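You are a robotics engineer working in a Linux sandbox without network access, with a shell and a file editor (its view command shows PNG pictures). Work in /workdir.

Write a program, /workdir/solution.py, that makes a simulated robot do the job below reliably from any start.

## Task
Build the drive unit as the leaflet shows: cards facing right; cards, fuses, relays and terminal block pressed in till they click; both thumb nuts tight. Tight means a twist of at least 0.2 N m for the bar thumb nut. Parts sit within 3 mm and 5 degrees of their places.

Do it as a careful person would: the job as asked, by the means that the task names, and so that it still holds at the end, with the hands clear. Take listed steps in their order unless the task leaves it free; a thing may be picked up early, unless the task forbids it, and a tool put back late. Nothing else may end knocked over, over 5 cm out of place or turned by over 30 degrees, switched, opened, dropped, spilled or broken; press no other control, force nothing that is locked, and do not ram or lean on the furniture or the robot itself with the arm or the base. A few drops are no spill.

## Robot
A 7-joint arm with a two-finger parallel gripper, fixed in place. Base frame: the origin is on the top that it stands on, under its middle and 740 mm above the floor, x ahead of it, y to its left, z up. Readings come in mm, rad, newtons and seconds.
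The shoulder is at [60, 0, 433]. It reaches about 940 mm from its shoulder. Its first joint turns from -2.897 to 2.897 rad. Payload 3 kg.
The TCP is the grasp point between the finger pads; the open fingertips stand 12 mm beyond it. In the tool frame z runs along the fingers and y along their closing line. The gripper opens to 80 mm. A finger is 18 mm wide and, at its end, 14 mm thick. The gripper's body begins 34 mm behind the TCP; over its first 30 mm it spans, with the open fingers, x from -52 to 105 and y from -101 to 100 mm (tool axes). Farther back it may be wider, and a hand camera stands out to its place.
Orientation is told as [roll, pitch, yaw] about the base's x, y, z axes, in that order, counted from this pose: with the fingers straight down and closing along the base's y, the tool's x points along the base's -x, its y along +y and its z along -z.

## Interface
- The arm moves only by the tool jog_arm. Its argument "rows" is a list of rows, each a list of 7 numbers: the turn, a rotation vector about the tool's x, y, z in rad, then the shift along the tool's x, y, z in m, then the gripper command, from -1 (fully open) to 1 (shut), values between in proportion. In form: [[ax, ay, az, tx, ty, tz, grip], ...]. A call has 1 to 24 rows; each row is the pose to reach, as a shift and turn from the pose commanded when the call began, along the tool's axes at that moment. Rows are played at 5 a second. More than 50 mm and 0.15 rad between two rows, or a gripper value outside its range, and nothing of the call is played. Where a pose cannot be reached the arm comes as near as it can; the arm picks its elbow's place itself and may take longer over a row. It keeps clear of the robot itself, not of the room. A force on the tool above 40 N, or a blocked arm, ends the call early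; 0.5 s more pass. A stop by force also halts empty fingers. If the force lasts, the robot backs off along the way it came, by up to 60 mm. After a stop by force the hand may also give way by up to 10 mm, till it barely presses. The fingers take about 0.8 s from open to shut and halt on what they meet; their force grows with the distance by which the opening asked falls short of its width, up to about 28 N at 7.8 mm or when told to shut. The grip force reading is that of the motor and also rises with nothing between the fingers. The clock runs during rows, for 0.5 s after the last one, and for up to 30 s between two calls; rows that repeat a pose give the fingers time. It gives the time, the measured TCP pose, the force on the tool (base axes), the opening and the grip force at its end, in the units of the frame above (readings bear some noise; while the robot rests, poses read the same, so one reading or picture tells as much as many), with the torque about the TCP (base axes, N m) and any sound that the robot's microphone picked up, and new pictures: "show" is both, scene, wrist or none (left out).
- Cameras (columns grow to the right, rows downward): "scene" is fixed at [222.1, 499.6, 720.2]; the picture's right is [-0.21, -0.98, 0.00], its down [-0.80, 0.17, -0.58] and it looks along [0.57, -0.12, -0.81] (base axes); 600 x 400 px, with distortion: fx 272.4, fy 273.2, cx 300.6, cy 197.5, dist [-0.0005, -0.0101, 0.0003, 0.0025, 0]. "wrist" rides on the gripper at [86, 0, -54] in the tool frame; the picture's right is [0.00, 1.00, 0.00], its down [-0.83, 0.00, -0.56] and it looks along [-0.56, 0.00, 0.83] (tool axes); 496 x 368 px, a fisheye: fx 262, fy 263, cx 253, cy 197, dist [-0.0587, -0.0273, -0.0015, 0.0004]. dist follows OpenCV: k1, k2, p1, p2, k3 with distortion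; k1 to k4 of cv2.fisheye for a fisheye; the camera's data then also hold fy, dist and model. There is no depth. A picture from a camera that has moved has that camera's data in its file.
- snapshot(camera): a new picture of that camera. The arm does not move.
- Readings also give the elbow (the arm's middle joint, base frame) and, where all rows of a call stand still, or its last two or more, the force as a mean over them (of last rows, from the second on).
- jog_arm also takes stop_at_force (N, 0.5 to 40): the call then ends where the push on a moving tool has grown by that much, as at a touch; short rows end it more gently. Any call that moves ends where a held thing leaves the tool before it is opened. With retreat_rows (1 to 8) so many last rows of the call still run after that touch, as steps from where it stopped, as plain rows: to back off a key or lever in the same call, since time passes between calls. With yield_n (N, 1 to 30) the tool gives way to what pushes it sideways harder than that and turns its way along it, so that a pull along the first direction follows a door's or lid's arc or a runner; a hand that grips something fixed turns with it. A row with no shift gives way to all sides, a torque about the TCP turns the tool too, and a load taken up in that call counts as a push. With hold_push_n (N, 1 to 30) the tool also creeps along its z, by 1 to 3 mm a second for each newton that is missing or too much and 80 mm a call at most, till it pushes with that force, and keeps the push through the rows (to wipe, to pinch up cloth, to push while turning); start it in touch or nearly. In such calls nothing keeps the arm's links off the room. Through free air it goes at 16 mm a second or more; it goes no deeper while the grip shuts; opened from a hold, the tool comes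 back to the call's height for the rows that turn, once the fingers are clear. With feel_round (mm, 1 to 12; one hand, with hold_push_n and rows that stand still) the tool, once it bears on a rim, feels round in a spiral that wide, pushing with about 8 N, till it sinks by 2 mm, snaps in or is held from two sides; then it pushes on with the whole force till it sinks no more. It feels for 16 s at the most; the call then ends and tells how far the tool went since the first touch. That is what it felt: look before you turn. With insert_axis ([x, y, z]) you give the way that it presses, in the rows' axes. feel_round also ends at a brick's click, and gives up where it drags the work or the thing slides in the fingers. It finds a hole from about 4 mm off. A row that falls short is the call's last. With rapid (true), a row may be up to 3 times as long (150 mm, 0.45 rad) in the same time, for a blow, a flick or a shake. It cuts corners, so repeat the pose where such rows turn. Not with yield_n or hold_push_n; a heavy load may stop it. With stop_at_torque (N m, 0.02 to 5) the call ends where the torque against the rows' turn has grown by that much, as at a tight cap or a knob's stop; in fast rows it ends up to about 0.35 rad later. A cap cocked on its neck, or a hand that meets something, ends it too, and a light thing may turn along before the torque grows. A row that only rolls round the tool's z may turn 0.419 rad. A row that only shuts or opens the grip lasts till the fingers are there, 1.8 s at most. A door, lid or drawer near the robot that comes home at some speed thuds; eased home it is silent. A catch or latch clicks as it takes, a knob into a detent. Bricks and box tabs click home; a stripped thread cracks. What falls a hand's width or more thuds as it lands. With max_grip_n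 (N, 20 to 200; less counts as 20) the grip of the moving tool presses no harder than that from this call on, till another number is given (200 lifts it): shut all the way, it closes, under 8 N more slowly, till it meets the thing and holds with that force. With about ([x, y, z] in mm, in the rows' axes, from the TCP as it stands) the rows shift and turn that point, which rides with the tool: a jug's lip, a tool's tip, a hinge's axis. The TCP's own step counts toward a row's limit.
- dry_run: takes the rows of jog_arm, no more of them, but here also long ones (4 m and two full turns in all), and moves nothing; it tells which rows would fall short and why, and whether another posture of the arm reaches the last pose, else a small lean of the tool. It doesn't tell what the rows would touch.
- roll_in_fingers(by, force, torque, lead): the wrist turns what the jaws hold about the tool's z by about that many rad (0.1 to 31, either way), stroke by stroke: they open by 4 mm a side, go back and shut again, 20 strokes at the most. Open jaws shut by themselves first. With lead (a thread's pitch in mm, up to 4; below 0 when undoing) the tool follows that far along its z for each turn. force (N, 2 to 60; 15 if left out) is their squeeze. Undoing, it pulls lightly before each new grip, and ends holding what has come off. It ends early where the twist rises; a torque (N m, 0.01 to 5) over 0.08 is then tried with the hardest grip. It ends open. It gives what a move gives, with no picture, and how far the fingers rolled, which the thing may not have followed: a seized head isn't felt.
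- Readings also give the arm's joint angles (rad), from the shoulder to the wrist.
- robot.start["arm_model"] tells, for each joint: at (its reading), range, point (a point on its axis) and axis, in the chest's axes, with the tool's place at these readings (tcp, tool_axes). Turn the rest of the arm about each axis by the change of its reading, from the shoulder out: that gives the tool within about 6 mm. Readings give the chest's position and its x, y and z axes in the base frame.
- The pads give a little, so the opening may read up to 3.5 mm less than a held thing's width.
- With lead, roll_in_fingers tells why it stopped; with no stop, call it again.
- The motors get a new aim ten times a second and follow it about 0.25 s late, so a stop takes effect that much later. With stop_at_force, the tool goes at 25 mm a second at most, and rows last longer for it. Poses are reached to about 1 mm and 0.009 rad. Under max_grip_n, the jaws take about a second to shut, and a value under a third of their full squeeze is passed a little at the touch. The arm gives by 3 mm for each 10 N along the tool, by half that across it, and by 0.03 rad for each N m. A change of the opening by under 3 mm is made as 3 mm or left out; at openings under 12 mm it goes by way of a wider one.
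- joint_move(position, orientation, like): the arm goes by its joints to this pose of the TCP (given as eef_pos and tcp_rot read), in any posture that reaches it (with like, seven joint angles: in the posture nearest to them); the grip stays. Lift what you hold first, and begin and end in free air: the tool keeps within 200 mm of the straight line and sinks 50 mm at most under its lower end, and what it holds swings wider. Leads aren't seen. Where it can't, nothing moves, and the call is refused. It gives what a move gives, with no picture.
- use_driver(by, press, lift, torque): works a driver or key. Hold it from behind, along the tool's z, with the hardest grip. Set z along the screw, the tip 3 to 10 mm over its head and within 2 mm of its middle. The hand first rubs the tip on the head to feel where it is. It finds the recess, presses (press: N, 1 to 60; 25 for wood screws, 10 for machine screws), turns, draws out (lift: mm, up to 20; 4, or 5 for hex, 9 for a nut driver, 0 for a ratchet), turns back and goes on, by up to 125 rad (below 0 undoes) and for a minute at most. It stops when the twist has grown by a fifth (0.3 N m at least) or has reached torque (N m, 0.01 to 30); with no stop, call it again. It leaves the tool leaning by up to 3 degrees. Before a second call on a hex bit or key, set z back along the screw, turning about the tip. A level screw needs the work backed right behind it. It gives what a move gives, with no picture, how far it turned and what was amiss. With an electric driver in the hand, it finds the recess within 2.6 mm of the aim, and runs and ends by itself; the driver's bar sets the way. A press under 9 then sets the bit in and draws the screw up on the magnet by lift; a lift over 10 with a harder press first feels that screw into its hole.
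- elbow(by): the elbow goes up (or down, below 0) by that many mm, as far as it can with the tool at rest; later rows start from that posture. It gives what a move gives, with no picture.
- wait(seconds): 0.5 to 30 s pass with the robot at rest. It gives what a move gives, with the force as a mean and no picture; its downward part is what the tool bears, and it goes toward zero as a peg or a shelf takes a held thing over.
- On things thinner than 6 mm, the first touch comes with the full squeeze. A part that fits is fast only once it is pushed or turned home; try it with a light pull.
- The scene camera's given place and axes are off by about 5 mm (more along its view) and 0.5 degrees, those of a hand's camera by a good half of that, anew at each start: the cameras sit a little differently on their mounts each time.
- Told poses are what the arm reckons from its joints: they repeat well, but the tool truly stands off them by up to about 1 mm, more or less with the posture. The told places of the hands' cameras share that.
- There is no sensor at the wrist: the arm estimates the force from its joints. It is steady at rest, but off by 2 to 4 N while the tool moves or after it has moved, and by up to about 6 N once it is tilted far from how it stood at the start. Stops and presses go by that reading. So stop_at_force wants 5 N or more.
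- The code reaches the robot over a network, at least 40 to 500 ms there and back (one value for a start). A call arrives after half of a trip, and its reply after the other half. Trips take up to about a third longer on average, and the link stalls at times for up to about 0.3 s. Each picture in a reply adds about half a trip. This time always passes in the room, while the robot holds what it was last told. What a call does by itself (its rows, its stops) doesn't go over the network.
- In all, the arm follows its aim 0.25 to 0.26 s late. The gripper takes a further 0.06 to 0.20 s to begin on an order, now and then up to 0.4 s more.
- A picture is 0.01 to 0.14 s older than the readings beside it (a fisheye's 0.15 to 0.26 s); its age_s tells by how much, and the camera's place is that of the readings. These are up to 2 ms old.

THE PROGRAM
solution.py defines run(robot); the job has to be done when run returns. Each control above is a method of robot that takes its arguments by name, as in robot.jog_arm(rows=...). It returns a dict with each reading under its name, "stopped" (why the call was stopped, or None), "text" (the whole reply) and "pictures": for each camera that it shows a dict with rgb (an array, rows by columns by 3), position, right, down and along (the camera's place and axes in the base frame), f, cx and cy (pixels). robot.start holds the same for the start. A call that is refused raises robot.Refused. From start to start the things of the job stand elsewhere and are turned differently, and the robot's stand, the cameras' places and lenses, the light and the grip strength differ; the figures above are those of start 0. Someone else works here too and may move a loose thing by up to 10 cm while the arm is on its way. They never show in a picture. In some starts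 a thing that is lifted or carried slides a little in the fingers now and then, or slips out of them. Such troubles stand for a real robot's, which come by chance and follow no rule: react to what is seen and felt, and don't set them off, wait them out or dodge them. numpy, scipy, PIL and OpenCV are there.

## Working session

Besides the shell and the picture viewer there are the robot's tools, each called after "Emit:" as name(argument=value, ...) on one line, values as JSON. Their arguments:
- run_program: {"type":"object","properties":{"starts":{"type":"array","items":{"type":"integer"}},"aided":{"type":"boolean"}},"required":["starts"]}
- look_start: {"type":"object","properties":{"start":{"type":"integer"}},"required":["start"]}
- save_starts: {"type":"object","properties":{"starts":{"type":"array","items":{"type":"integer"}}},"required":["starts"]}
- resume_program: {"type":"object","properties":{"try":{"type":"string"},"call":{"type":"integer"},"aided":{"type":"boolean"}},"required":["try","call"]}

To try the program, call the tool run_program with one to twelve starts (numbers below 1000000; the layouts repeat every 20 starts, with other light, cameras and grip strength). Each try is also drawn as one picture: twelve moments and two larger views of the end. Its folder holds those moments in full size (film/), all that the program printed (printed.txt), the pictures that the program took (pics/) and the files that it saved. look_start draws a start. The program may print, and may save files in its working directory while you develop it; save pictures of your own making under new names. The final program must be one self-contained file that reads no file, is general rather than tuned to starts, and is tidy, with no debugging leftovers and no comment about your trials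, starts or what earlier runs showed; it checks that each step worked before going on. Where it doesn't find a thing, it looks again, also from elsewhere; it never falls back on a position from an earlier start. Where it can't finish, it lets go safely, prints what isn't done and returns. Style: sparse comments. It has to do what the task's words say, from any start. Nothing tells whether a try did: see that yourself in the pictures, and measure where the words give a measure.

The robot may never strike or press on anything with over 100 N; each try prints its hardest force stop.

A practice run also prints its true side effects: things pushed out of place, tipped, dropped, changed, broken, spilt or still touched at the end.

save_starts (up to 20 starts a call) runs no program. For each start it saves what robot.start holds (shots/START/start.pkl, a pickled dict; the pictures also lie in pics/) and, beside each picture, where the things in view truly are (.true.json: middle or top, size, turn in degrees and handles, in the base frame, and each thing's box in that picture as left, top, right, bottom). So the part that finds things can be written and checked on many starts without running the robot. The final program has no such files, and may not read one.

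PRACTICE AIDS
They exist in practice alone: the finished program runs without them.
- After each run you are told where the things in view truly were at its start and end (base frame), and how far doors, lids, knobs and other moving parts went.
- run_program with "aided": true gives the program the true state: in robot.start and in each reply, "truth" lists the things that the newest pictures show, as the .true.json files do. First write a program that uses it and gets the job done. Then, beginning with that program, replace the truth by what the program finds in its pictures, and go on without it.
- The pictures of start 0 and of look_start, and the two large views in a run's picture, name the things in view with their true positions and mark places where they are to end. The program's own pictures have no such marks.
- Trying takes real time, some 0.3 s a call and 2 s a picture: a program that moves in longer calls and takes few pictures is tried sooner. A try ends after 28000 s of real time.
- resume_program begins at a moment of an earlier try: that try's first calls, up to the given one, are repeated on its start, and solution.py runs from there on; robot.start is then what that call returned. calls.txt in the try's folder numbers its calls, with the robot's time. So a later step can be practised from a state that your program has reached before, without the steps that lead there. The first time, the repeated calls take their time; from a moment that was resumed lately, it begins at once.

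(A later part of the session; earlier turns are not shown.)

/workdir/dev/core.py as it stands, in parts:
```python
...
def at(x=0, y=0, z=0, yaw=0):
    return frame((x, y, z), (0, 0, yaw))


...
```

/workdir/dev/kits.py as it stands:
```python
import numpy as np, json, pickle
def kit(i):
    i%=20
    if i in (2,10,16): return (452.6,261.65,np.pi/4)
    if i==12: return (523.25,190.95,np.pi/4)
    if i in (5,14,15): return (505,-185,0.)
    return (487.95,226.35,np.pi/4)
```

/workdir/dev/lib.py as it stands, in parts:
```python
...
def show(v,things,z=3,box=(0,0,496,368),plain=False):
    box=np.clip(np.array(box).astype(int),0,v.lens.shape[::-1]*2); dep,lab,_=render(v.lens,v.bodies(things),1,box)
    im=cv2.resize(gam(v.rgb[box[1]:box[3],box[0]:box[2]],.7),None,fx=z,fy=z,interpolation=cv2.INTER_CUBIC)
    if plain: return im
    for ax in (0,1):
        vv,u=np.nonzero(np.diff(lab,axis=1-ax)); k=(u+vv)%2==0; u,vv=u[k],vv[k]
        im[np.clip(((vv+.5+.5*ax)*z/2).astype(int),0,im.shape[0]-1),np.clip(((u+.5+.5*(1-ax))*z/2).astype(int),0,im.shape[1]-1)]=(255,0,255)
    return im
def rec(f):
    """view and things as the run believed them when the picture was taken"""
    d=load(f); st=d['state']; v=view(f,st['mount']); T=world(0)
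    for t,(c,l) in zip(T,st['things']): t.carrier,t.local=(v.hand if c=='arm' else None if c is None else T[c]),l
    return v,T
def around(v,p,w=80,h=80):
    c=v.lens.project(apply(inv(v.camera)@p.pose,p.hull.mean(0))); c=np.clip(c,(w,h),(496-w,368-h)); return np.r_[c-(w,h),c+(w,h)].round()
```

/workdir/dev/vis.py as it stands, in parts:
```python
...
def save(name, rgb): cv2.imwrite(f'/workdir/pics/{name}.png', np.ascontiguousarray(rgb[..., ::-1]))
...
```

Emit:
run_program(starts=[101,103,104,106,109,110])

```text
start 101: the program ran to its end; ended at 1381 s after 730 calls; force stops 1, the hardest at 40 N; side effects: none; picture: runs/024_start101/film.png
truly, at the start (base frame, mm): smoothing capacitor middle [571.0, 434.0, 32.0], turned 45.0 degrees; cooling fan middle [624.0, 487.0, 33.0], turned 45.0 degrees; card clamp bar middle [576.0, 139.0, 20.0], turned 45.0 degrees; cartridge fuse middle [705.0, 292.0, 21.0], turned 45.0 degrees; cartridge fuse middle [751.0, 338.0, 21.0], turned 45.0 degrees; brake relay middle [659.0, 331.0, 26.0], turned 45.0 degrees; brake relay middle [701.0, 373.0, 26.0], turned 45.0 degrees; terminal block middle [627.0, 391.0, 20.0], turned 45.0 degrees; processor card middle [225.0, 45.0, 44.0], turned 45.0 degrees; axis driver card middle [264.0, 84.0, 44.0], turned 45.0 degrees; axis driver card middle [301.0, 121.0, 44.0], turned 45.0 degrees; axis driver card middle [308.0, -34.0, 44.0], turned 45.0 degrees; axis driver card middle [345.0, 3.0, 44.0], turned 45.0 degrees; axis driver card middle [382.0, 40.0, 44.0], turned 45.0 degrees; bar thumb nut middle [744.0, 416.0, 16.0], turned 45.0 degrees; bar thumb nut middle [698.0, 462.0, 16.0], turned 45.0 degrees
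truly, at the end (base frame, mm): smoothing capacitor middle [526.0, 319.0, 43.0], turned 45.0 degrees; cooling fan middle [559.0, 339.0, 44.0], turned 45.0 degrees; card clamp bar middle [450.0, 211.0, 96.0], turned 45.0 degrees; cartridge fuse middle [456.0, 113.0, 28.0], turned 45.0 degrees; cartridge fuse middle [498.0, 155.0, 28.0], turned 45.0 degrees; brake relay middle [538.0, 195.0, 37.0], turned 45.0 degrees; brake relay middle [569.0, 226.0, 37.0], turned 45.0 degrees; terminal block middle [607.0, 264.0, 31.0], turned 45.0 degrees; processor card middle [403.0, 165.0, 55.0], turned 45.0 degrees; axis driver card middle [424.0, 186.0, 55.0], turned 45.0 degrees; axis driver card middle [462.0, 224.0, 55.0], turned 45.0 degrees; axis driver card middle [443.0, 205.0, 55.0], turned 45.0 degrees; axis driver card middle [481.0, 243.0, 55.0], turned 45.0 degrees; axis driver card middle [500.0, 262.0, 55.0], turned 45.0 degrees; bar thumb nut middle [383.0, 145.0, 108.0], turned 18.0 degrees; bar thumb nut middle [518.0, 280.0, 108.0], turned 20.0 degrees
[488] clamp bar: it does not sit in its place
[520] clamp bar: the hand met something
[730] The drive unit is built.
[730] END real 1569s cpu 188s

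start 103: the program ran to its end; ended at 1875 s after 974 calls; force stops 0; side effects: none; picture: runs/024_start103/film.png
truly, at the start (base frame, mm): smoothing capacitor middle [571.0, 434.0, 32.0], turned 45.0 degrees; cooling fan middle [624.0, 487.0, 33.0], turned 45.0 degrees; card clamp bar middle [576.0, 139.0, 20.0], turned 45.0 degrees; cartridge fuse middle [705.0, 292.0, 21.0], turned 45.0 degrees; cartridge fuse middle [751.0, 338.0, 21.0], turned 45.0 degrees; brake relay middle [659.0, 331.0, 26.0], turned 45.0 degrees; brake relay middle [701.0, 373.0, 26.0], turned 45.0 degrees; terminal block middle [627.0, 391.0, 20.0], turned 45.0 degrees; processor card middle [225.0, 45.0, 44.0], turned 45.0 degrees; axis driver card middle [264.0, 84.0, 44.0], turned 45.0 degrees; axis driver card middle [301.0, 121.0, 44.0], turned 45.0 degrees; axis driver card middle [308.0, -34.0, 44.0], turned 45.0 degrees; axis driver card middle [345.0, 3.0, 44.0], turned 45.0 degrees; axis driver card middle [382.0, 40.0, 44.0], turned 45.0 degrees; bar thumb nut middle [744.0, 416.0, 16.0], turned 45.0 degrees; bar thumb nut middle [698.0, 462.0, 16.0], turned 45.0 degrees
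truly, at the end (base frame, mm): smoothing capacitor middle [526.0, 319.0, 43.0], turned 44.0 degrees; cooling fan middle [560.0, 339.0, 44.0], turned 45.0 degrees; card clamp bar middle [449.0, 212.0, 96.0], turned 45.0 degrees; cartridge fuse middle [454.0, 113.0, 28.0], turned 45.0 degrees; cartridge fuse middle [497.0, 155.0, 28.0], turned 45.0 degrees; brake relay middle [537.0, 195.0, 37.0], turned 45.0 degrees; brake relay middle [568.0, 226.0, 37.0], turned 45.0 degrees; terminal block middle [606.0, 264.0, 31.0], turned 45.0 degrees; processor card middle [402.0, 165.0, 55.0], turned 45.0 degrees; axis driver card middle [423.0, 186.0, 55.0], turned 45.0 degrees; axis driver card middle [461.0, 224.0, 55.0], turned 45.0 degrees; axis driver card middle [442.0, 205.0, 55.0], turned 45.0 degrees; axis driver card middle [480.0, 243.0, 55.0], turned 44.0 degrees; axis driver card middle [500.0, 262.0, 55.0], turned 45.0 degrees; bar thumb nut middle [623.0, 381.0, 21.0], turned 14.0 degrees; bar thumb nut middle [517.0, 280.0, 108.0], turned 9.0 degrees
[481] thumb nut: it slipped out of the fingers
[497] thumb nut: it is not where it was
[512] thumb nut: it is not where it was
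[527] thumb nut: it is not where it was
[542] thumb nut: it is not where it was
[557] thumb nut: it is not where it was
[572] thumb nut: it is not where it was
[587] thumb nut: it is not where it was
[602] thumb nut: it is not where it was
[617] thumb nut: it is not where it was
[621] FAILED 14
[630] thumb nut: it slipped out of the fingers
[646] thumb nut: it is not where it was
[661] thumb nut: it is not where it was
[676] thumb nut: it is not where it was
[691] thumb nut: it is not where it was
[706] thumb nut: it is not where it was
[721] thumb nut: it is not where it was
[736] thumb nut: it is not where it was
[751] thumb nut: it is not where it was
[766] thumb nut: it is not where it was
[771] FAILED 15
[783] thumb nut: it is not where it was
[798] thumb nut: it is not where it was
[813] thumb nut: it is not where it was
[828] thumb nut: it is not where it was
[843] thumb nut: it is not where it was
[858] thumb nut: it is not where it was
[870] thumb nut: there is no way to take it
[874] FAILED 14
[974] Stopped, as a part could not be fitted. Not fitted: thumb nut.
[974] END real 1924s cpu 504s

start 104: the program ran to its end; ended at 1334 s after 642 calls; force stops 0; side effects: none; picture: runs/024_start104/film.png
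truly, at the start (base frame, mm): smoothing capacitor middle [571.0, 434.0, 32.0], turned 45.0 degrees; cooling fan middle [624.0, 487.0, 33.0], turned 45.0 degrees; card clamp bar middle [576.0, 139.0, 20.0], turned 45.0 degrees; cartridge fuse middle [705.0, 292.0, 21.0], turned 45.0 degrees; cartridge fuse middle [751.0, 338.0, 21.0], turned 45.0 degrees; brake relay middle [659.0, 331.0, 26.0], turned 45.0 degrees; brake relay middle [701.0, 373.0, 26.0], turned 45.0 degrees; terminal block middle [627.0, 391.0, 20.0], turned 45.0 degrees; processor card middle [225.0, 45.0, 44.0], turned 45.0 degrees; axis driver card middle [264.0, 84.0, 44.0], turned 45.0 degrees; axis driver card middle [301.0, 121.0, 44.0], turned 45.0 degrees; axis driver card middle [308.0, -34.0, 44.0], turned 45.0 degrees; axis driver card middle [345.0, 3.0, 44.0], turned 45.0 degrees; axis driver card middle [382.0, 40.0, 44.0], turned 45.0 degrees; bar thumb nut middle [744.0, 416.0, 16.0], turned 45.0 degrees; bar thumb nut middle [698.0, 462.0, 16.0], turned 45.0 degrees
truly, at the end (base frame, mm): smoothing capacitor middle [526.0, 318.0, 43.0], turned 45.0 degrees; cooling fan middle [560.0, 338.0, 44.0], turned 45.0 degrees; card clamp bar middle [451.0, 212.0, 96.0], turned 45.0 degrees; cartridge fuse middle [455.0, 111.0, 28.0], turned 45.0 degrees; cartridge fuse middle [498.0, 154.0, 28.0], turned 45.0 degrees; brake relay middle [537.0, 194.0, 37.0], turned 45.0 degrees; brake relay middle [568.0, 225.0, 37.0], turned 45.0 degrees; terminal block middle [607.0, 264.0, 31.0], turned 45.0 degrees; processor card middle [402.0, 164.0, 55.0], turned 45.0 degrees; axis driver card middle [424.0, 185.0, 56.0], turned 45.0 degrees; axis driver card middle [462.0, 223.0, 55.0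], turned 45.0 degrees; axis driver card middle [443.0, 204.0, 56.0], turned 45.0 degrees; axis driver card middle [481.0, 242.0, 55.0], turned 45.0 degrees; axis driver card middle [500.0, 262.0, 55.0], turned 45.0 degrees; bar thumb nut middle [382.0, 144.0, 108.0], turned 21.0 degrees; bar thumb nut middle [517.0, 279.0, 108.0], turned 21.0 degrees
[642] The drive unit is built.
[642] END real 1502s cpu 159s

start 106: the program ran to its end; ended at 1224 s after 661 calls; force stops 0; side effects: none; picture: runs/024_start106/film.png
truly, at the start (base frame, mm): smoothing capacitor middle [571.0, 434.0, 32.0], turned 45.0 degrees; cooling fan middle [624.0, 487.0, 33.0], turned 45.0 degrees; card clamp bar middle [576.0, 139.0, 20.0], turned 45.0 degrees; cartridge fuse middle [705.0, 292.0, 21.0], turned 45.0 degrees; cartridge fuse middle [751.0, 338.0, 21.0], turned 45.0 degrees; brake relay middle [659.0, 331.0, 26.0], turned 45.0 degrees; brake relay middle [701.0, 373.0, 26.0], turned 45.0 degrees; terminal block middle [627.0, 391.0, 20.0], turned 45.0 degrees; processor card middle [225.0, 45.0, 44.0], turned 45.0 degrees; axis driver card middle [264.0, 84.0, 44.0], turned 45.0 degrees; axis driver card middle [301.0, 121.0, 44.0], turned 45.0 degrees; axis driver card middle [308.0, -34.0, 44.0], turned 45.0 degrees; axis driver card middle [345.0, 3.0, 44.0], turned 45.0 degrees; axis driver card middle [382.0, 40.0, 44.0], turned 45.0 degrees; bar thumb nut middle [744.0, 416.0, 16.0], turned 45.0 degrees; bar thumb nut middle [698.0, 462.0, 16.0], turned 45.0 degrees
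truly, at the end (base frame, mm): smoothing capacitor middle [526.0, 319.0, 43.0], turned 45.0 degrees; cooling fan middle [559.0, 339.0, 44.0], turned 45.0 degrees; card clamp bar middle [449.0, 212.0, 96.0], turned 45.0 degrees; cartridge fuse middle [455.0, 113.0, 28.0], turned 45.0 degrees; cartridge fuse middle [497.0, 155.0, 28.0], turned 45.0 degrees; brake relay middle [537.0, 195.0, 37.0], turned 46.0 degrees; brake relay middle [568.0, 226.0, 37.0], turned 45.0 degrees; terminal block middle [606.0, 264.0, 31.0], turned 45.0 degrees; processor card middle [402.0, 164.0, 55.0], turned 45.0 degrees; axis driver card middle [423.0, 186.0, 55.0], turned 45.0 degrees; axis driver card middle [461.0, 224.0, 55.0], turned 45.0 degrees; axis driver card middle [442.0, 205.0, 55.0], turned 45.0 degrees; axis driver card middle [480.0, 243.0, 55.0], turned 45.0 degrees; axis driver card middle [500.0, 262.0, 55.0], turned 45.0 degrees; bar thumb nut middle [382.0, 145.0, 108.0], turned 22.0 degrees; bar thumb nut middle [517.0, 280.0, 108.0], turned 22.0 degrees
[661] The drive unit is built.
[661] END real 1401s cpu 157s

start 109: the program ran to its end; ended at 1235 s after 726 calls; force stops 0; side effects: none; picture: runs/024_start109/film.png
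truly, at the start (base frame, mm): smoothing capacitor middle [571.0, 434.0, 32.0], turned 45.0 degrees; cooling fan middle [624.0, 487.0, 33.0], turned 45.0 degrees; card clamp bar middle [576.0, 139.0, 20.0], turned 45.0 degrees; cartridge fuse middle [705.0, 292.0, 21.0], turned 45.0 degrees; cartridge fuse middle [751.0, 338.0, 21.0], turned 45.0 degrees; brake relay middle [659.0, 331.0, 26.0], turned 45.0 degrees; brake relay middle [701.0, 373.0, 26.0], turned 45.0 degrees; terminal block middle [627.0, 391.0, 20.0], turned 45.0 degrees; processor card middle [225.0, 45.0, 44.0], turned 45.0 degrees; axis driver card middle [264.0, 84.0, 44.0], turned 45.0 degrees; axis driver card middle [301.0, 121.0, 44.0], turned 45.0 degrees; axis driver card middle [308.0, -34.0, 44.0], turned 45.0 degrees; axis driver card middle [345.0, 3.0, 44.0], turned 45.0 degrees; axis driver card middle [382.0, 40.0, 44.0], turned 45.0 degrees; bar thumb nut middle [744.0, 416.0, 16.0], turned 45.0 degrees; bar thumb nut middle [698.0, 462.0, 16.0], turned 45.0 degrees
truly, at the end (base frame, mm): smoothing capacitor middle [525.0, 319.0, 43.0], turned 45.0 degrees; cooling fan middle [558.0, 340.0, 44.0], turned 45.0 degrees; card clamp bar middle [449.0, 213.0, 96.0], turned 45.0 degrees; cartridge fuse middle [454.0, 113.0, 28.0], turned 45.0 degrees; cartridge fuse middle [496.0, 156.0, 28.0], turned 45.0 degrees; brake relay middle [536.0, 195.0, 37.0], turned 46.0 degrees; brake relay middle [567.0, 226.0, 37.0], turned 45.0 degrees; terminal block middle [605.0, 265.0, 31.0], turned 45.0 degrees; processor card middle [401.0, 165.0, 55.0], turned 45.0 degrees; axis driver card middle [422.0, 186.0, 56.0], turned 45.0 degrees; axis driver card middle [461.0, 225.0, 55.0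], turned 45.0 degrees; axis driver card middle [442.0, 205.0, 55.0], turned 45.0 degrees; axis driver card middle [480.0, 244.0, 56.0], turned 45.0 degrees; axis driver card middle [499.0, 263.0, 55.0], turned 45.0 degrees; bar thumb nut middle [381.0, 145.0, 108.0], turned 20.0 degrees; bar thumb nut middle [516.0, 280.0, 108.0], turned 22.0 degrees
[217] fan: it does not sit in its place
[619] thumb nut: it slipped out of the fingers
[726] The drive unit is built.
[726] END real 1455s cpu 196s

start 110: the program ran to its end; ended at 1179 s after 676 calls; force stops 0; side effects: none; picture: runs/024_start110/film.png
truly, at the start (base frame, mm): smoothing capacitor middle [535.0, 469.0, 32.0], turned 45.0 degrees; cooling fan middle [588.0, 522.0, 33.0], turned 45.0 degrees; card clamp bar middle [540.0, 174.0, 20.0], turned 45.0 degrees; cartridge fuse middle [670.0, 328.0, 21.0], turned 45.0 degrees; cartridge fuse middle [716.0, 373.0, 21.0], turned 45.0 degrees; brake relay middle [624.0, 366.0, 26.0], turned 45.0 degrees; brake relay middle [666.0, 409.0, 26.0], turned 45.0 degrees; terminal block middle [592.0, 427.0, 20.0], turned 45.0 degrees; processor card middle [189.0, 81.0, 44.0], turned 45.0 degrees; axis driver card middle [229.0, 120.0, 44.0], turned 45.0 degrees; axis driver card middle [265.0, 157.0, 44.0], turned 45.0 degrees; axis driver card middle [273.0, 2.0, 44.0], turned 45.0 degrees; axis driver card middle [310.0, 38.0, 44.0], turned 45.0 degrees; axis driver card middle [347.0, 75.0, 44.0], turned 45.0 degrees; bar thumb nut middle [708.0, 451.0, 16.0], turned 45.0 degrees; bar thumb nut middle [662.0, 497.0, 16.0], turned 45.0 degrees
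truly, at the end (base frame, mm): smoothing capacitor middle [490.0, 354.0, 43.0], turned 45.0 degrees; cooling fan middle [523.0, 374.0, 44.0], turned 45.0 degrees; card clamp bar middle [414.0, 248.0, 96.0], turned 45.0 degrees; cartridge fuse middle [419.0, 148.0, 28.0], turned 45.0 degrees; cartridge fuse middle [461.0, 190.0, 28.0], turned 45.0 degrees; brake relay middle [501.0, 230.0, 37.0], turned 45.0 degrees; brake relay middle [532.0, 262.0, 37.0], turned 45.0 degrees; terminal block middle [570.0, 300.0, 31.0], turned 45.0 degrees; processor card middle [366.0, 200.0, 55.0], turned 45.0 degrees; axis driver card middle [388.0, 221.0, 55.0], turned 45.0 degrees; axis driver card middle [426.0, 259.0, 55.0], turned 45.0 degrees; axis driver card middle [407.0, 240.0, 55.0], turned 45.0 degrees; axis driver card middle [444.0, 278.0, 55.0], turned 45.0 degrees; axis driver card middle [464.0, 298.0, 55.0], turned 45.0 degrees; bar thumb nut middle [346.0, 180.0, 108.0], turned 21.0 degrees; bar thumb nut middle [481.0, 315.0, 108.0], turned 20.0 degrees
[122] terminal block: it is not where it was
[153] terminal block: it did not go in
[676] The drive unit is built.
[676] END real 1382s cpu 177s
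```

```bash
cd /workdir/runs/024_start103; awk '/=== part 14/{f=1} f' log.txt | head -75 | cut -c1-260
```

```text
=== part 14 thumb nut call 471 real 811s cpu 138s
   grasp None
472 dry every row is in reach 1.5s
   grasp (array([ -0.,   0., -15.]), array([-1.9,  0. , 18.2]), 26)
473 703s fetch.pick 1 tcp [ -0.  -19.6 190.2] F [-2.8 -0.6 -0.8] w 36.1 
474 706s pick.go 16 tcp [313.5 -46.8  85.6] F [-2.1 -0.4 -0.1] w 36.1 q [ 0.6  1.2 -0.1  1.1  0.2  0.6 -0.4] 
475 707s look.look 1 tcp [313.8 -46.9  86.1] F [-2.3 -0.5 -0.4] w 36.1 
   fit thumb nut [ 0.  -0.2 -0.  -0.   0.1 -0. ] 0.0s
   fit thumb nut [ 0.7  0.  -0.1 -0.1  2.   0. ] kit board [-0.3 -0.3  1.6  1.3  5.3  0.3] chassis [-0. -0. -0. -0. -0.  0.] 0.7s
   like thumb nut [71]
476 710s fetch.pick 4 tcp [314.7 -46.1  48.4] F [-1.4 -0.7  0.6] w 36.1 
477 711s look.look 1 tcp [314.7 -45.9  48.1] F [-1.3 -0.7  0.5] w 36.1 
   fit thumb nut [ 0.1  0.2  0.  -0.   0.1 -0. ] 0.0s
   fit thumb nut [-0.  -0.   0.  -0.1  1.8  0. ] kit board [ 0.1 -0.5  0.5  1.5  0.4  1.8] chassis [-0. -0.  0. -0.  0.  0.] 0.7s
   like thumb nut [71]
478 713s fetch.pick 3 tcp [314.6 -46.1  26.5] F [-2.3 -0.1 -0.5] w 36.1 
479 714s fetch.pick 1 tcp [314.4 -46.2  26.1] F [-2.5 -0.4 -0.5] w 25.3 
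480 716s fetch.pick 3 seat [449.1 -64.  -71.4   8.9   3.8   5.7] F [-2.2  0.3 -2.3] w 25.3 
481 718s align.go 9 seat [329.  -17.8 -38.2   1.2   1.8  -1.3] F [-2.3  1.3 -0.8] w 0.0 q [ 0.6  0.9 -0.   1.8  0.3  0.2 -0.5] stopped in row 9: the held thing left the tool; the commanded pose is now the measured one
thumb nut: it slipped out of the fingers
482 719s install.recover 1 seat [328.7 -17.8 -38.3   1.2   1.8  -1.3] F [-1.9  1.2 -0.6] w 0.0 
483 720s install.recover 1 tcp [193.7   0.2  79.8] F [-1.8  1.1 -0.6] w 8.1 
484 723s install.recover 5 tcp [193.4  -0.2 130.4] F [-1.4  0.7 -2.3] w 8.1 
485 dry every row is in reach 0.2s
486 725s look_at.go 7 tcp [194.8   0.6 228.8] F [-2.4 -0.6 -1.6] w 8.1 q [ 0.8  0.6 -0.2  1.7  0.2  0.8 -0.1] 
487 726s look.look 1 tcp [194.9   0.8 228.6] F [-2.5 -0.6 -1.7] w 8.1 
   fit kit board [-0.3  1.3 -1.3 -2.7 -0.5 -5.9] chassis [ 0.6 -0.8 -0.  -0.1 -1.8  5.3] 0.3s
   hunt 1.2742077 [206.48  17.46   9.37  -0.    -0.     1.58]
488 dry every row is in reach 0.7s
489 730s look_at.go 8 tcp [206.5  18.2 140.7] F [-0.7 -0.6 -0. ] w 8.1 q [ 0.9  0.8 -0.3  1.6  0.4  0.7  0.5] 
490 730s look.look 1 tcp [206.5  18.  141. ] F [-0.8 -0.6  0.1] w 8.1 
   fit kit board [ 0.1 -0.1 -0.6 -1.  -3.8 -0.5] chassis [ 0.1  0.6  0.5  5.   2.7 -3.3] 0.4s
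491 dry every row is in reach 0.5s
492 735s look_at.go 14 tcp [206.8  18.1 139.1] F [-1.7 -0.7 -0.1] w 8.1 q [ 0.7  0.8 -0.1  1.6  0.1  0.7 -0.7] 
493 736s look.look 1 tcp [206.9  18.3 139.1] F [-1.6 -0.6 -0.1] w 8.1 
   fit kit board [-0.3  0.4 -0.8 -3.  -1.5  0.7] chassis [ 0.4 -1.   0.4  4.1 -1.5  5.2] 0.2s
   like thumb nut [36 38 35 35 36 34 35 37]
   like thumb nut [48 49 49 44 43 44 43 54]
   hunted [0.42 0.44 0.42 0.4  0.39 0.39 0.39 0.46] [0.73 1.15 0.68 1.1  1.01 1.16 0.92 0.89] 0 False [206.76  16.89   8.26  -0.    -0.    -0.  ]
494 dry every row is in reach 5.7s
   grasp (array([150.,   0.,   0.]), array([ 0. , -0. , 18.5]), 26)
495 748s fetch.pick 1 tcp [207.3  17.6 138.8] F [-1.6 -0.6 -0.1] w 36.1 
496 752s pick.go 20 tcp [206.8  18.   86.2] F [-1.7 -1.8  0.5] w 36.1 q [ 0.3  1.   0.3  1.6 -0.4  0.7 -2.5] 
497 753s look.look 1 tcp [206.8  18.1  86.3] F [-1.8 -1.7  0.4] w 36.1 
   fit thumb nut [-1.5  1.   0.  -0.   0.  -0. ] 0.0s
   fit thumb nut [-2.5  1.8  0.  -0.1 -0.1  0. ] kit board [ 0.1 -0.4  0.8 -1.8 -0.2  4.9] chassis [ 0.2  1.1 -0.1 -1.3  3.  -6. ] 1.2s
   like thumb nut [29]
thumb nut: it is not where it was
498 755s install.recover 1 tcp [206.8  18.1  86.2] F [-1.8 -1.8  0.7] w 36.1 
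499 758s install.recover 6 tcp [206.7  18.  135.9] F [-1.2 -0.2 -0.5] w 36.1 
500 dry every row is in reach 0.3s
501 763s look_at.go 24 tcp [206.9  18.3 225.5] F [-1.1 -0.6 -1. ] w 36.1 q [ 0.7  0.7 -0.1  1.7  0.1  0.8 -0.2] 
502 764s look_at.go 2 tcp [206.8  17.7 230.2] F [-0.6 -0.2 -0.4] w 36.1 q [ 0.7  0.6 -0.1  1.7  0.1  0.8 -0.1] 
503 765s look.look 1 tcp [206.8  17.7 230.1] F [-0.8 -0.2 -0.4] w 36.1 
   fit kit board [ 0.1 -0.4 -0.3 -0.5 -0.4  0.3] chassis [-0.1  0.4 -0.2 -0.   0.3 -2.2] 0.1s
   hunt 1.1336627 [204.36  15.83   8.27   0.     0.    -2.12]
504 dry every row is in reach 0.8s
505 769s look_at.go 8 tcp [204.8  17.1 139.6] F [-2.5 -0.1 -0.2] w 36.1 q [ 0.8  0.8 -0.2  1.6  0.3  0.7  0.5] 
506 770s look.look 1 tcp [204.7  17.1 139.7] F [-2.6 -0.1 -0.4] w 36.1 
   fit kit board [-0.1 -0.2  0.2  1.6 -1.3  0.8] chassis [ 0.   1.   0.7  1.1  2.6 -4.4] 0.2s
507 dry every row is in reach 0.3s
508 774s look_at.go 14 tcp [203.9  16.5 139.3] F [-1.4 -0.6 -0.7] w 36.1 q [ 0.6  0.8  0.   1.7 -0.   0.7 -0.7] 
509 774s look.look 1 tcp [204.   16.6 139.3] F [-1.4 -0.6 -0.7] w 36.1 
   fit kit board [-0.   0.7 -0.3 -0.4  0.5  0.4] chassis [ 0.1 -1.  -0.1  0.1 -1.1  4.4] 0.5s
   like thumb nut [32 32 32 33 33 38 33 29]
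   like thumb nut [46 43 47 39 40 45 40 49]
   hunted [0.39 0.38 0.4  0.36 0.37 0.42 0.36 0.39] [0.8  1.04 0.91 1.13 1.12 1.22 1.14 0.81] 2 False [206.01  16.71   8.18   0.     0.    -0.01]
510 dry every row is in reach 4.8s
   grasp (array([150.,   0.,   0.]), array([ 0. , -0. , 18.5]), 26)
511 789s pick.go 20 tcp [205.2  17.2  85.3] F [-1.1  0.4 -0.1] w 36.1 q [ 0.3  1.   0.4  1.6 -0.5  0.7 -2.5] 
512 790s look.look 1 tcp [205.2  17.2  85.3] F [-1.3  0.3 -0. ] w 36.1 
   fit thumb nut [-0.6  0.7  0.  -0.   0.  -0. ] 0.0s
   fit thumb nut [-1.7  2.   0.  -0.  -0.1  0. ] kit board [ 0.3 -0.4  1.4 -2.6  0.9  3.9] chassis [-0.1  0.7 -0.6 -1.2  1.  -4.1] 1.5s
   like thumb nut [28]
thumb nut: it is not where it was
```

```bash
cd /workdir/dev; cat lib.py off.py q31.py; ls ../runs/024_start103 | head -20; ls ../runs/024_start103/film
```

```text
import os,pickle,time
D=os.path.dirname(os.path.abspath(__file__))
from scipy.linalg import block_diag
for f in ('core','model','eyes','arm','plan','job'):
    if os.path.exists(f'{D}/{f}.py'): exec(compile(open(f'{D}/{f}.py').read(),f'{f}.py','exec'))
from vis import load,save,gam
from kits import kit
np.set_printoptions(suppress=True,precision=2,linewidth=200); U=np.array([1,1,1,1e3,1e3,1e3])
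def toolpose(r):
    T=frame(r['eef_pos']); T[:3,:3]=Rotation.from_euler('xyz',r['tcp_rot']).as_matrix()@DOWN[:3,:3]; return T
def world(i):
    x,y,a=kit(i); b=Thing('board',board_solids(),None,at(x,y,0,a)); c=Thing('chassis',chassis_solids(),b,at()); return [b,c]+[Part(k,b,h,s) for k,h,s in LEAFLET]
L0={}
def view(f,mount=np.eye(4)):
    d=load(f); l=L0.setdefault(d['pic']['f'],Lens(d['pic'])); return View(d['pic'],l,mount,Thing('hand',hand_mask(d['r']['grip_width']),None,toolpose(d['r'])))
def show(v,things,z=3,box=(0,0,496,368),plain=False):
    box=np.clip(np.array(box).astype(int),0,v.lens.shape[::-1]*2); dep,lab,_=render(v.lens,v.bodies(things),1,box)
    im=cv2.resize(gam(v.rgb[box[1]:box[3],box[0]:box[2]],.7),None,fx=z,fy=z,interpolation=cv2.INTER_CUBIC)
    if plain: return im
    for ax in (0,1):
        vv,u=np.nonzero(np.diff(lab,axis=1-ax)); k=(u+vv)%2==0; u,vv=u[k],vv[k]
        im[np.clip(((vv+.5+.5*ax)*z/2).astype(int),0,im.shape[0]-1),np.clip(((u+.5+.5*(1-ax))*z/2).astype(int),0,im.shape[1]-1)]=(255,0,255)
    return im
def rec(f):
    """view and things as the run believed them when the picture was taken"""
    d=load(f); st=d['state']; v=view(f,st['mount']); T=world(0)
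    for t,(c,l) in zip(T,st['things']): t.carrier,t.local=(v.hand if c=='arm' else None if c is None else T[c]),l
    return v,T
def around(v,p,w=80,h=80):
    c=v.lens.project(apply(inv(v.camera)@p.pose,p.hull.mean(0))); c=np.clip(c,(w,h),(496-w,368-h)); return np.r_[c-(w,h),c+(w,h)].round()
from lib import *
class FakeRobot:
    Refused=RuntimeError
    def __init__(s,start): s.start=start
def job_at(run,n):
    """a Job with the beliefs of a run after call n; nothing moves"""
    j=Job(FakeRobot(pickle.load(open(f'/workdir/runs/{run}/start.pkl','rb'))))
    f=open(f'/workdir/runs/{run}/states.pkl','rb')
    with contextlib.suppress(EOFError):
        while True:
            st=pickle.load(f)
            if st['n']>n: break
    j.mount=st['mount']
    for t,(c,l) in zip(j.things,st['things']): t.carrier,t.local=(None if c is None else j.arm if c=='arm' else j.things[c]),l
    for p,fl in zip(j.parts,st['flags']): p.lost,p.leaning,p.blocked=fl
    j.arm.jaws=lambda o:None; j.arm.can_follow=lambda w:True
    return j
from off import *
import sys
j=job_at(sys.argv[1],int(sys.argv[2])); p=j.parts[int(sys.argv[3])]; rel=j.relief(p); seat=j.chassis.pose@p.seat; every=grasps(p.kind)
eu=lambda g:tuple(Rotation.from_matrix((g.pose @ inv(DOWN))[:3, :3]).as_euler('ZXY', degrees=True).round().astype(int).tolist())
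def eu(g):
    R=(g.pose@inv(DOWN))[:3,:3]; return (round(np.degrees(np.arctan2(-R[0,1],R[1,1]))),round(np.degrees(np.arctan2(-R[2,0],R[2,2]))))
print(p.name,twist_of(p.local),len(every))
down=[g for g in every if (p.pose@g.pose)[2,2]<-.5]; room=[g for g in down if rel.room(p.pose@g.pose,g.width+4)>0]
first=j.usable(rel,p.pose,every,10); print('down',len(down),'room',sorted(set(map(eu,room))),'\nreach',sorted(set(map(eu,first))))
sp=j.stands(p); print(len(sp),'spots',[len(j.usable(rel,j.board.pose@s,first,6)) for s in sp[:24]])
def pick(p,g): print('pick',eu(g),g.pose[:3,3].round(1),'detour',j.detour)
def down(p,spot): p.local=spot; print('down',twist_of(spot))
j.pick,j.set_down=pick,down; t=time.time()
with contextlib.suppress(Trouble):
    for _ in range(4):
        j.fetch(p)
        if not j.detour: break
print(time.time()-t)
calls.txt
film
film.png
log.txt
pics
printed.txt
solution.py
start.pkl
states.pkl
v0003.pkl
v0005.pkl
v0007.pkl
v0009.pkl
v0011.pkl
v0015.pkl
v0017.pkl
v0023.pkl
v0025.pkl
v0045.pkl
v0047.pkl
00_0s.png
01_52s.png
02_100s.png
03_179s.png
04_279s.png
05_432s.png
06_627s.png
07_774s.png
08_962s.png
09_1255s.png
10_1549s.png
11_1875s.png
```

```bash
cd /workdir/dev; export OMP_NUM_THREADS=1 OPENBLAS_NUM_THREADS=1; cat > q40.py <<'E'
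from lib import *
ims=[]
for n in (490,493,497,512):
    v,T=rec(f'/workdir/runs/024_start103/v{n:04d}.pkl'); p=T[16]
    if n<495: p.carrier,p.local=T[0],at(206.76,16.89,8.26)
    b=around(v,p,50,50); ims.append(np.vstack([show(v,T,3,b,True),show(v,T,3,b)]))
save(np.hstack(ims),'q8')
E
python3 q40.py; grep -n "def save" -A4 vis.py
```

```text
30:def save(name, rgb): cv2.imwrite(f'/workdir/pics/{name}.png', np.ascontiguousarray(rgb[..., ::-1]))
31-def load(f): return pickle.load(open(f, 'rb'))
32-def loadpng(f):
33-    p = json.load(open(f[:-4] + '.json')); p['rgb'] = cv2.imread(f)[..., ::-1].copy()
34-    for k in ('position','right','down','along','dist'): p[k]=np.array(p[k],float)Traceback (most recent call last):
  File "/workdir/dev/q40.py", line 7, in <module>
    save(np.hstack(ims),'q8')
    ~~~~^^^^^^^^^^^^^^^^^^^^^
  File "/workdir/dev/vis.py", line 30, in save
    def save(name, rgb): cv2.imwrite(f'/workdir/pics/{name}.png', np.ascontiguousarray(rgb[..., ::-1]))
                                                                                       ~~~^^^^^^^^^^^
TypeError: string indices must be integers, not 'tuple'
```

View /workdir/pics/q8.png

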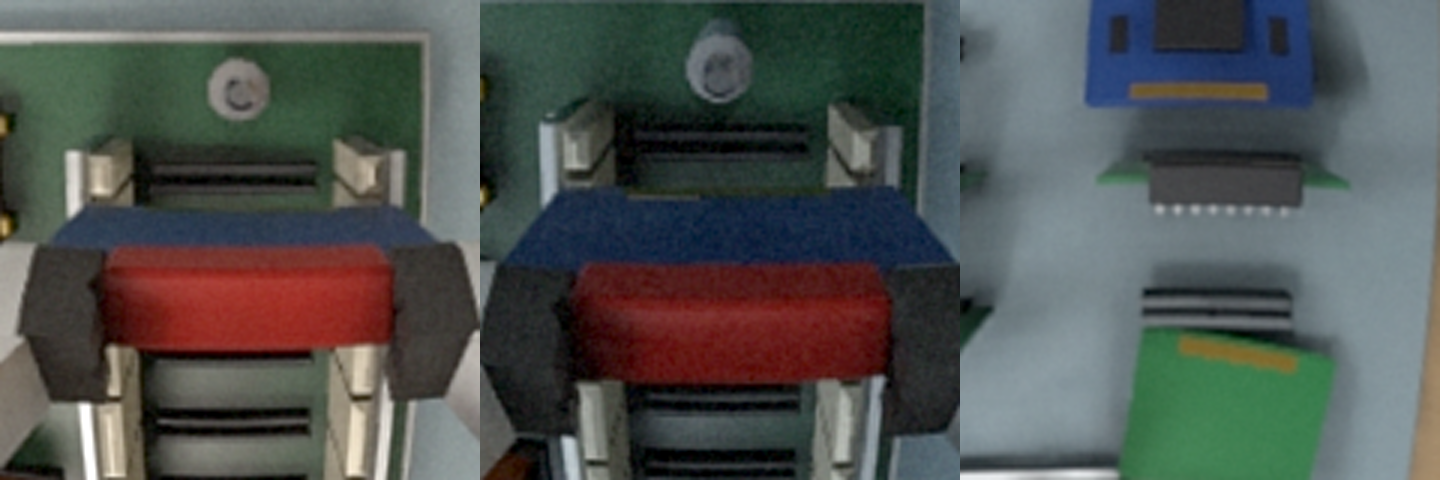

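```bash
cd /workdir/dev; export OMP_NUM_THREADS=1 OPENBLAS_NUM_THREADS=1; sed -i "s/save(np.hstack(ims),'q8')/save('q8',np.hstack(ims))/" q40.py; python3 q40.py
```

```text
(no output)
```

View /workdir/pics/q8.png

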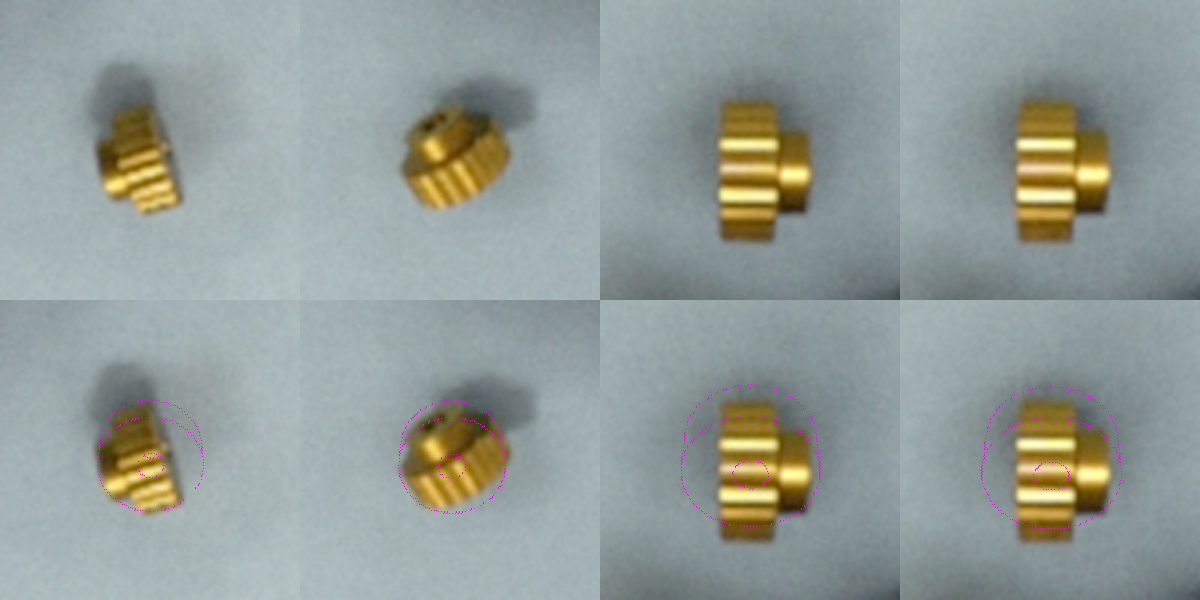

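```bash
cd /workdir/runs; for f in 01[6-9]*/log.txt 020*/log.txt 022*/log.txt 024*/log.txt; do awk -v f=${f%/*} '/=== part/{p=$3" "$4} /grasp \(/{g=$0} /left the tool/{gsub(/array|  +/,"",g); print f,p,$1,$2,$3,$4,$6,$7,$8,$9, substr(g,1,50)}' $f; done; echo; sed -n '/^62[2-9] /,/^631 /p' 024_start103/log.txt | grep -v "^   [fl]" | cut -c1-220; echo; sed -n '/^61[0-9] /,/^640 /p' 024_start109/log.txt | grep -v "^   [fl]" | cut -c1-200 | head -40
```

```text
019_start11 2 relay 91 148s align.go 11 [116.8 5.5 50.8 0. grasp (([90.,0.,0.]), ([-0., -0., 30.]), 22)
024_start103 14 thumb 481 718s align.go 9 [329. -17.8 -38.2 1.2 grasp (([ -0.,0., -15.]), ([-1.9,0. , 18.2]), 26)
024_start103 15 thumb 630 1061s align.go 19 [243.5 8.7 -30.1 -13.6 grasp (([ -0.,0., -10.]), ([-1.3,0. , 18.4]), 26)
024_start109 15 thumb 619 986s fetch.pick 3 [249.2 -0.9 -71.8 3.5 grasp (([120.,0.,15.]), ([-1. ,1.7, 18.2]), 26)

622 dry every row is in reach 0.9s
   grasp (array([ -0.,   0., -10.]), array([-1.3,  0. , 18.4]), 26)
623 1051s pick.go 16 tcp [314.   18.2  86.7] F [-1.6  0.  -0.3] w 36.1 q [ 0.6  1.2  0.   1.1 -0.   0.7 -0.2] 
624 1052s look.look 1 tcp [314.  18.  87.] F [-1.5  0.1  0. ] w 36.1 
625 1055s fetch.pick 4 tcp [313.8  17.4  48.1] F [-2.2 -0.3 -0.4] w 36.1 
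626 1055s look.look 1 tcp [313.7  17.4  47.9] F [-2.5 -0.4 -0.3] w 36.1 
627 1057s fetch.pick 3 tcp [314.4  17.9  26.9] F [-1.2 -0.9  1.5] w 36.1 
628 1058s fetch.pick 1 tcp [314.4  17.8  27. ] F [-1.1 -1.1  1.5] w 25.3 
629 1060s fetch.pick 3 seat [258.3  -0.2 -72.2  -2.5   3.5  -1.6] F [-1.  -0.1 -1.1] w 25.3 
630 1061s align.go 19 seat [243.5   8.7 -30.1 -13.6  22.5 151.9] F [-1.3 -0.6 -0.2] w 0.0 q [ 0.6  1.2  0.1  1.2 -0.   0.7 -0.3] stopped in row 4: the held thing left the tool; the commanded pose is now the measured one
thumb nut: it slipped out of the fingers
631 1062s install.recover 1 seat [243.5   8.7 -30.1 -13.6  22.5 151.9] F [-1.3 -0.5 -0.3] w 0.0 

610 dry would fall short: row 15, 16, 17, 18, 19, 20, 21, 22, 23, 24 (row 15: joint 2, 7 at its end (1 is at the shoulder); short by 6.0 mm and 0.559 rad; another posture of the arm reaches the last p
   grasp None
611 dry every row is in reach 0.3s
   grasp (array([120.,   0.,  15.]), array([-1. ,  1.7, 18.2]), 26)
612 972s fetch.pick 1 tcp [ -0.2 -21.2 189.8] F [-1.8 -0.2  0.1] w 35.8 
613 978s pick.go 22 tcp [313.3  18.1  85.5] F [-0.7 -1.4 -0.2] w 35.8 q [ 0.4  1.3  0.4  1.  -0.8  0.8 -1.8] 
614 978s look.look 1 tcp [313.3  18.1  85.6] F [-0.9 -1.3 -0.2] w 35.8 
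615 981s fetch.pick 4 tcp [309.3  19.7  49.1] F [-0.3 -1.3  1.3] w 35.8 
616 982s look.look 1 tcp [309.   19.9  48.6] F [-0.6 -0.8  1.1] w 35.8 
617 984s fetch.pick 3 tcp [306.   18.7  26.1] F [-0.9 -1.8  0.2] w 35.8 
618 985s fetch.pick 1 tcp [307.1  18.7  26.5] F [-1.3 -2.4 -0. ] w 25.2 
619 986s fetch.pick 3 seat [249.2  -0.9 -71.8   3.5  -5.4  -1.4] F [-1.1 -0.8 -1.2] w 0.0 stopped in row 3: the held thing left the tool; the commanded pose is now the measured one
thumb nut: it slipped out of the fingers
620 987s install.recover 1 seat [249.2  -0.7 -71.9   5.3  -4.4  -1.4] F [-1.  -0.7 -1.1] w 0.0 
621 988s install.recover 1 tcp [306.2  18.9  46.3] F [-1.1 -0.8 -1. ] w 8.1 
622 991s install.recover 6 tcp [305.5  19.3  96.6] F [-1.3 -1.1 -1.3] w 8.1 
623 dry every row is in reach 0.1s
624 996s look_at.go 23 tcp [305.9  16.9 230. ] F [-0.9 -1.1 -2.3] w 8.1 q [ 0.5  1.1  0.2  0.9 -0.2  1.2  0.1] 
625 997s look.look 1 tcp [306.   16.8 230. ] F [-0.8 -1.1 -2.2] w 8.1 
   hunt 0.5194558 [318.57  22.33  21.93  -0.75  -1.75   1.75]
626 dry every row is in reach 0.8s
627 1000s look_at.go 8 tcp [305.6  12.4 141.9] F [-0.2 -1.5  0.5] w 8.1 q [ 0.6  1.2  0.1  0.9 -0.1  1.1  0.7] 
628 1001s look.look 1 tcp [305.5  12.5 141.8] F [-0.2 -1.5  0.3] w 8.1 
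629 dry every row is in reach 0.4s
630 1005s look_at.go 14 tcp [310.3  14.7 140.4] F [-0.7 -0.4 -0.4] w 8.1 q [ 0.5  1.2  0.3  0.9 -0.3  1.1 -0.6] 
631 1006s look.look 1 tcp [310.3  14.7 140.6] F [-0.8 -0.5 -0.2] w 8.1 
   hunted [0.75 0.75 0.75 0.75 0.47 0.38 0.38 0.36 0.58] [1.1  1.1  1.07 1.1  0.95 0.99 1.29 1.16 0.74] 3 False [314.43  18.24   8.93   0.    -0.     0.01]
   grasp None
   grasp None
632 dry every row is in reach 3.0s
   grasp (array([120.,   0.,  15.]), array([-1. ,  1.7, 18.2]), 26)
633 1016s fetch.pick 1 tcp [310.9  15.5 140.1] F [-0.6 -0.6 -0.2] w 36.0 
634 1021s pick.go 18 tcp [311.9  19.3  86.4] F [-0.8 -0.9  0.5] w 36.0 q [ 0.4  1.3  0.4  1.1 -0.8  0.8 -1.8] 
635 1021s look.look 1 tcp [311.9  19.3  86.6] F [-0.9 -1.   0.4] w 36.0 
636 1024s fetch.pick 4 tcp [307.9  19.3  49.1] F [-1.  -0.3  1.2] w 36.0 
637 1025s look.look 1 tcp [307.9  19.5  49. ] F [-1.1 -0.7  1.2] w 36.0 
638 1027s fetch.pick 3 tcp [306.5  18.7  27.3] F [-0.8 -0.3  0.2] w 36.0 
639 1028s fetch.pick 1 tcp [306.5  18.7  27.3] F [-0.6 -0.4  0.5] w 25.2 
640 1029s fetch.pick 3 seat [249.   -0.8 -71.5   3.8  -6.2   1.6] F [-1.8 -1.5 -1.1] w 25.2 
```

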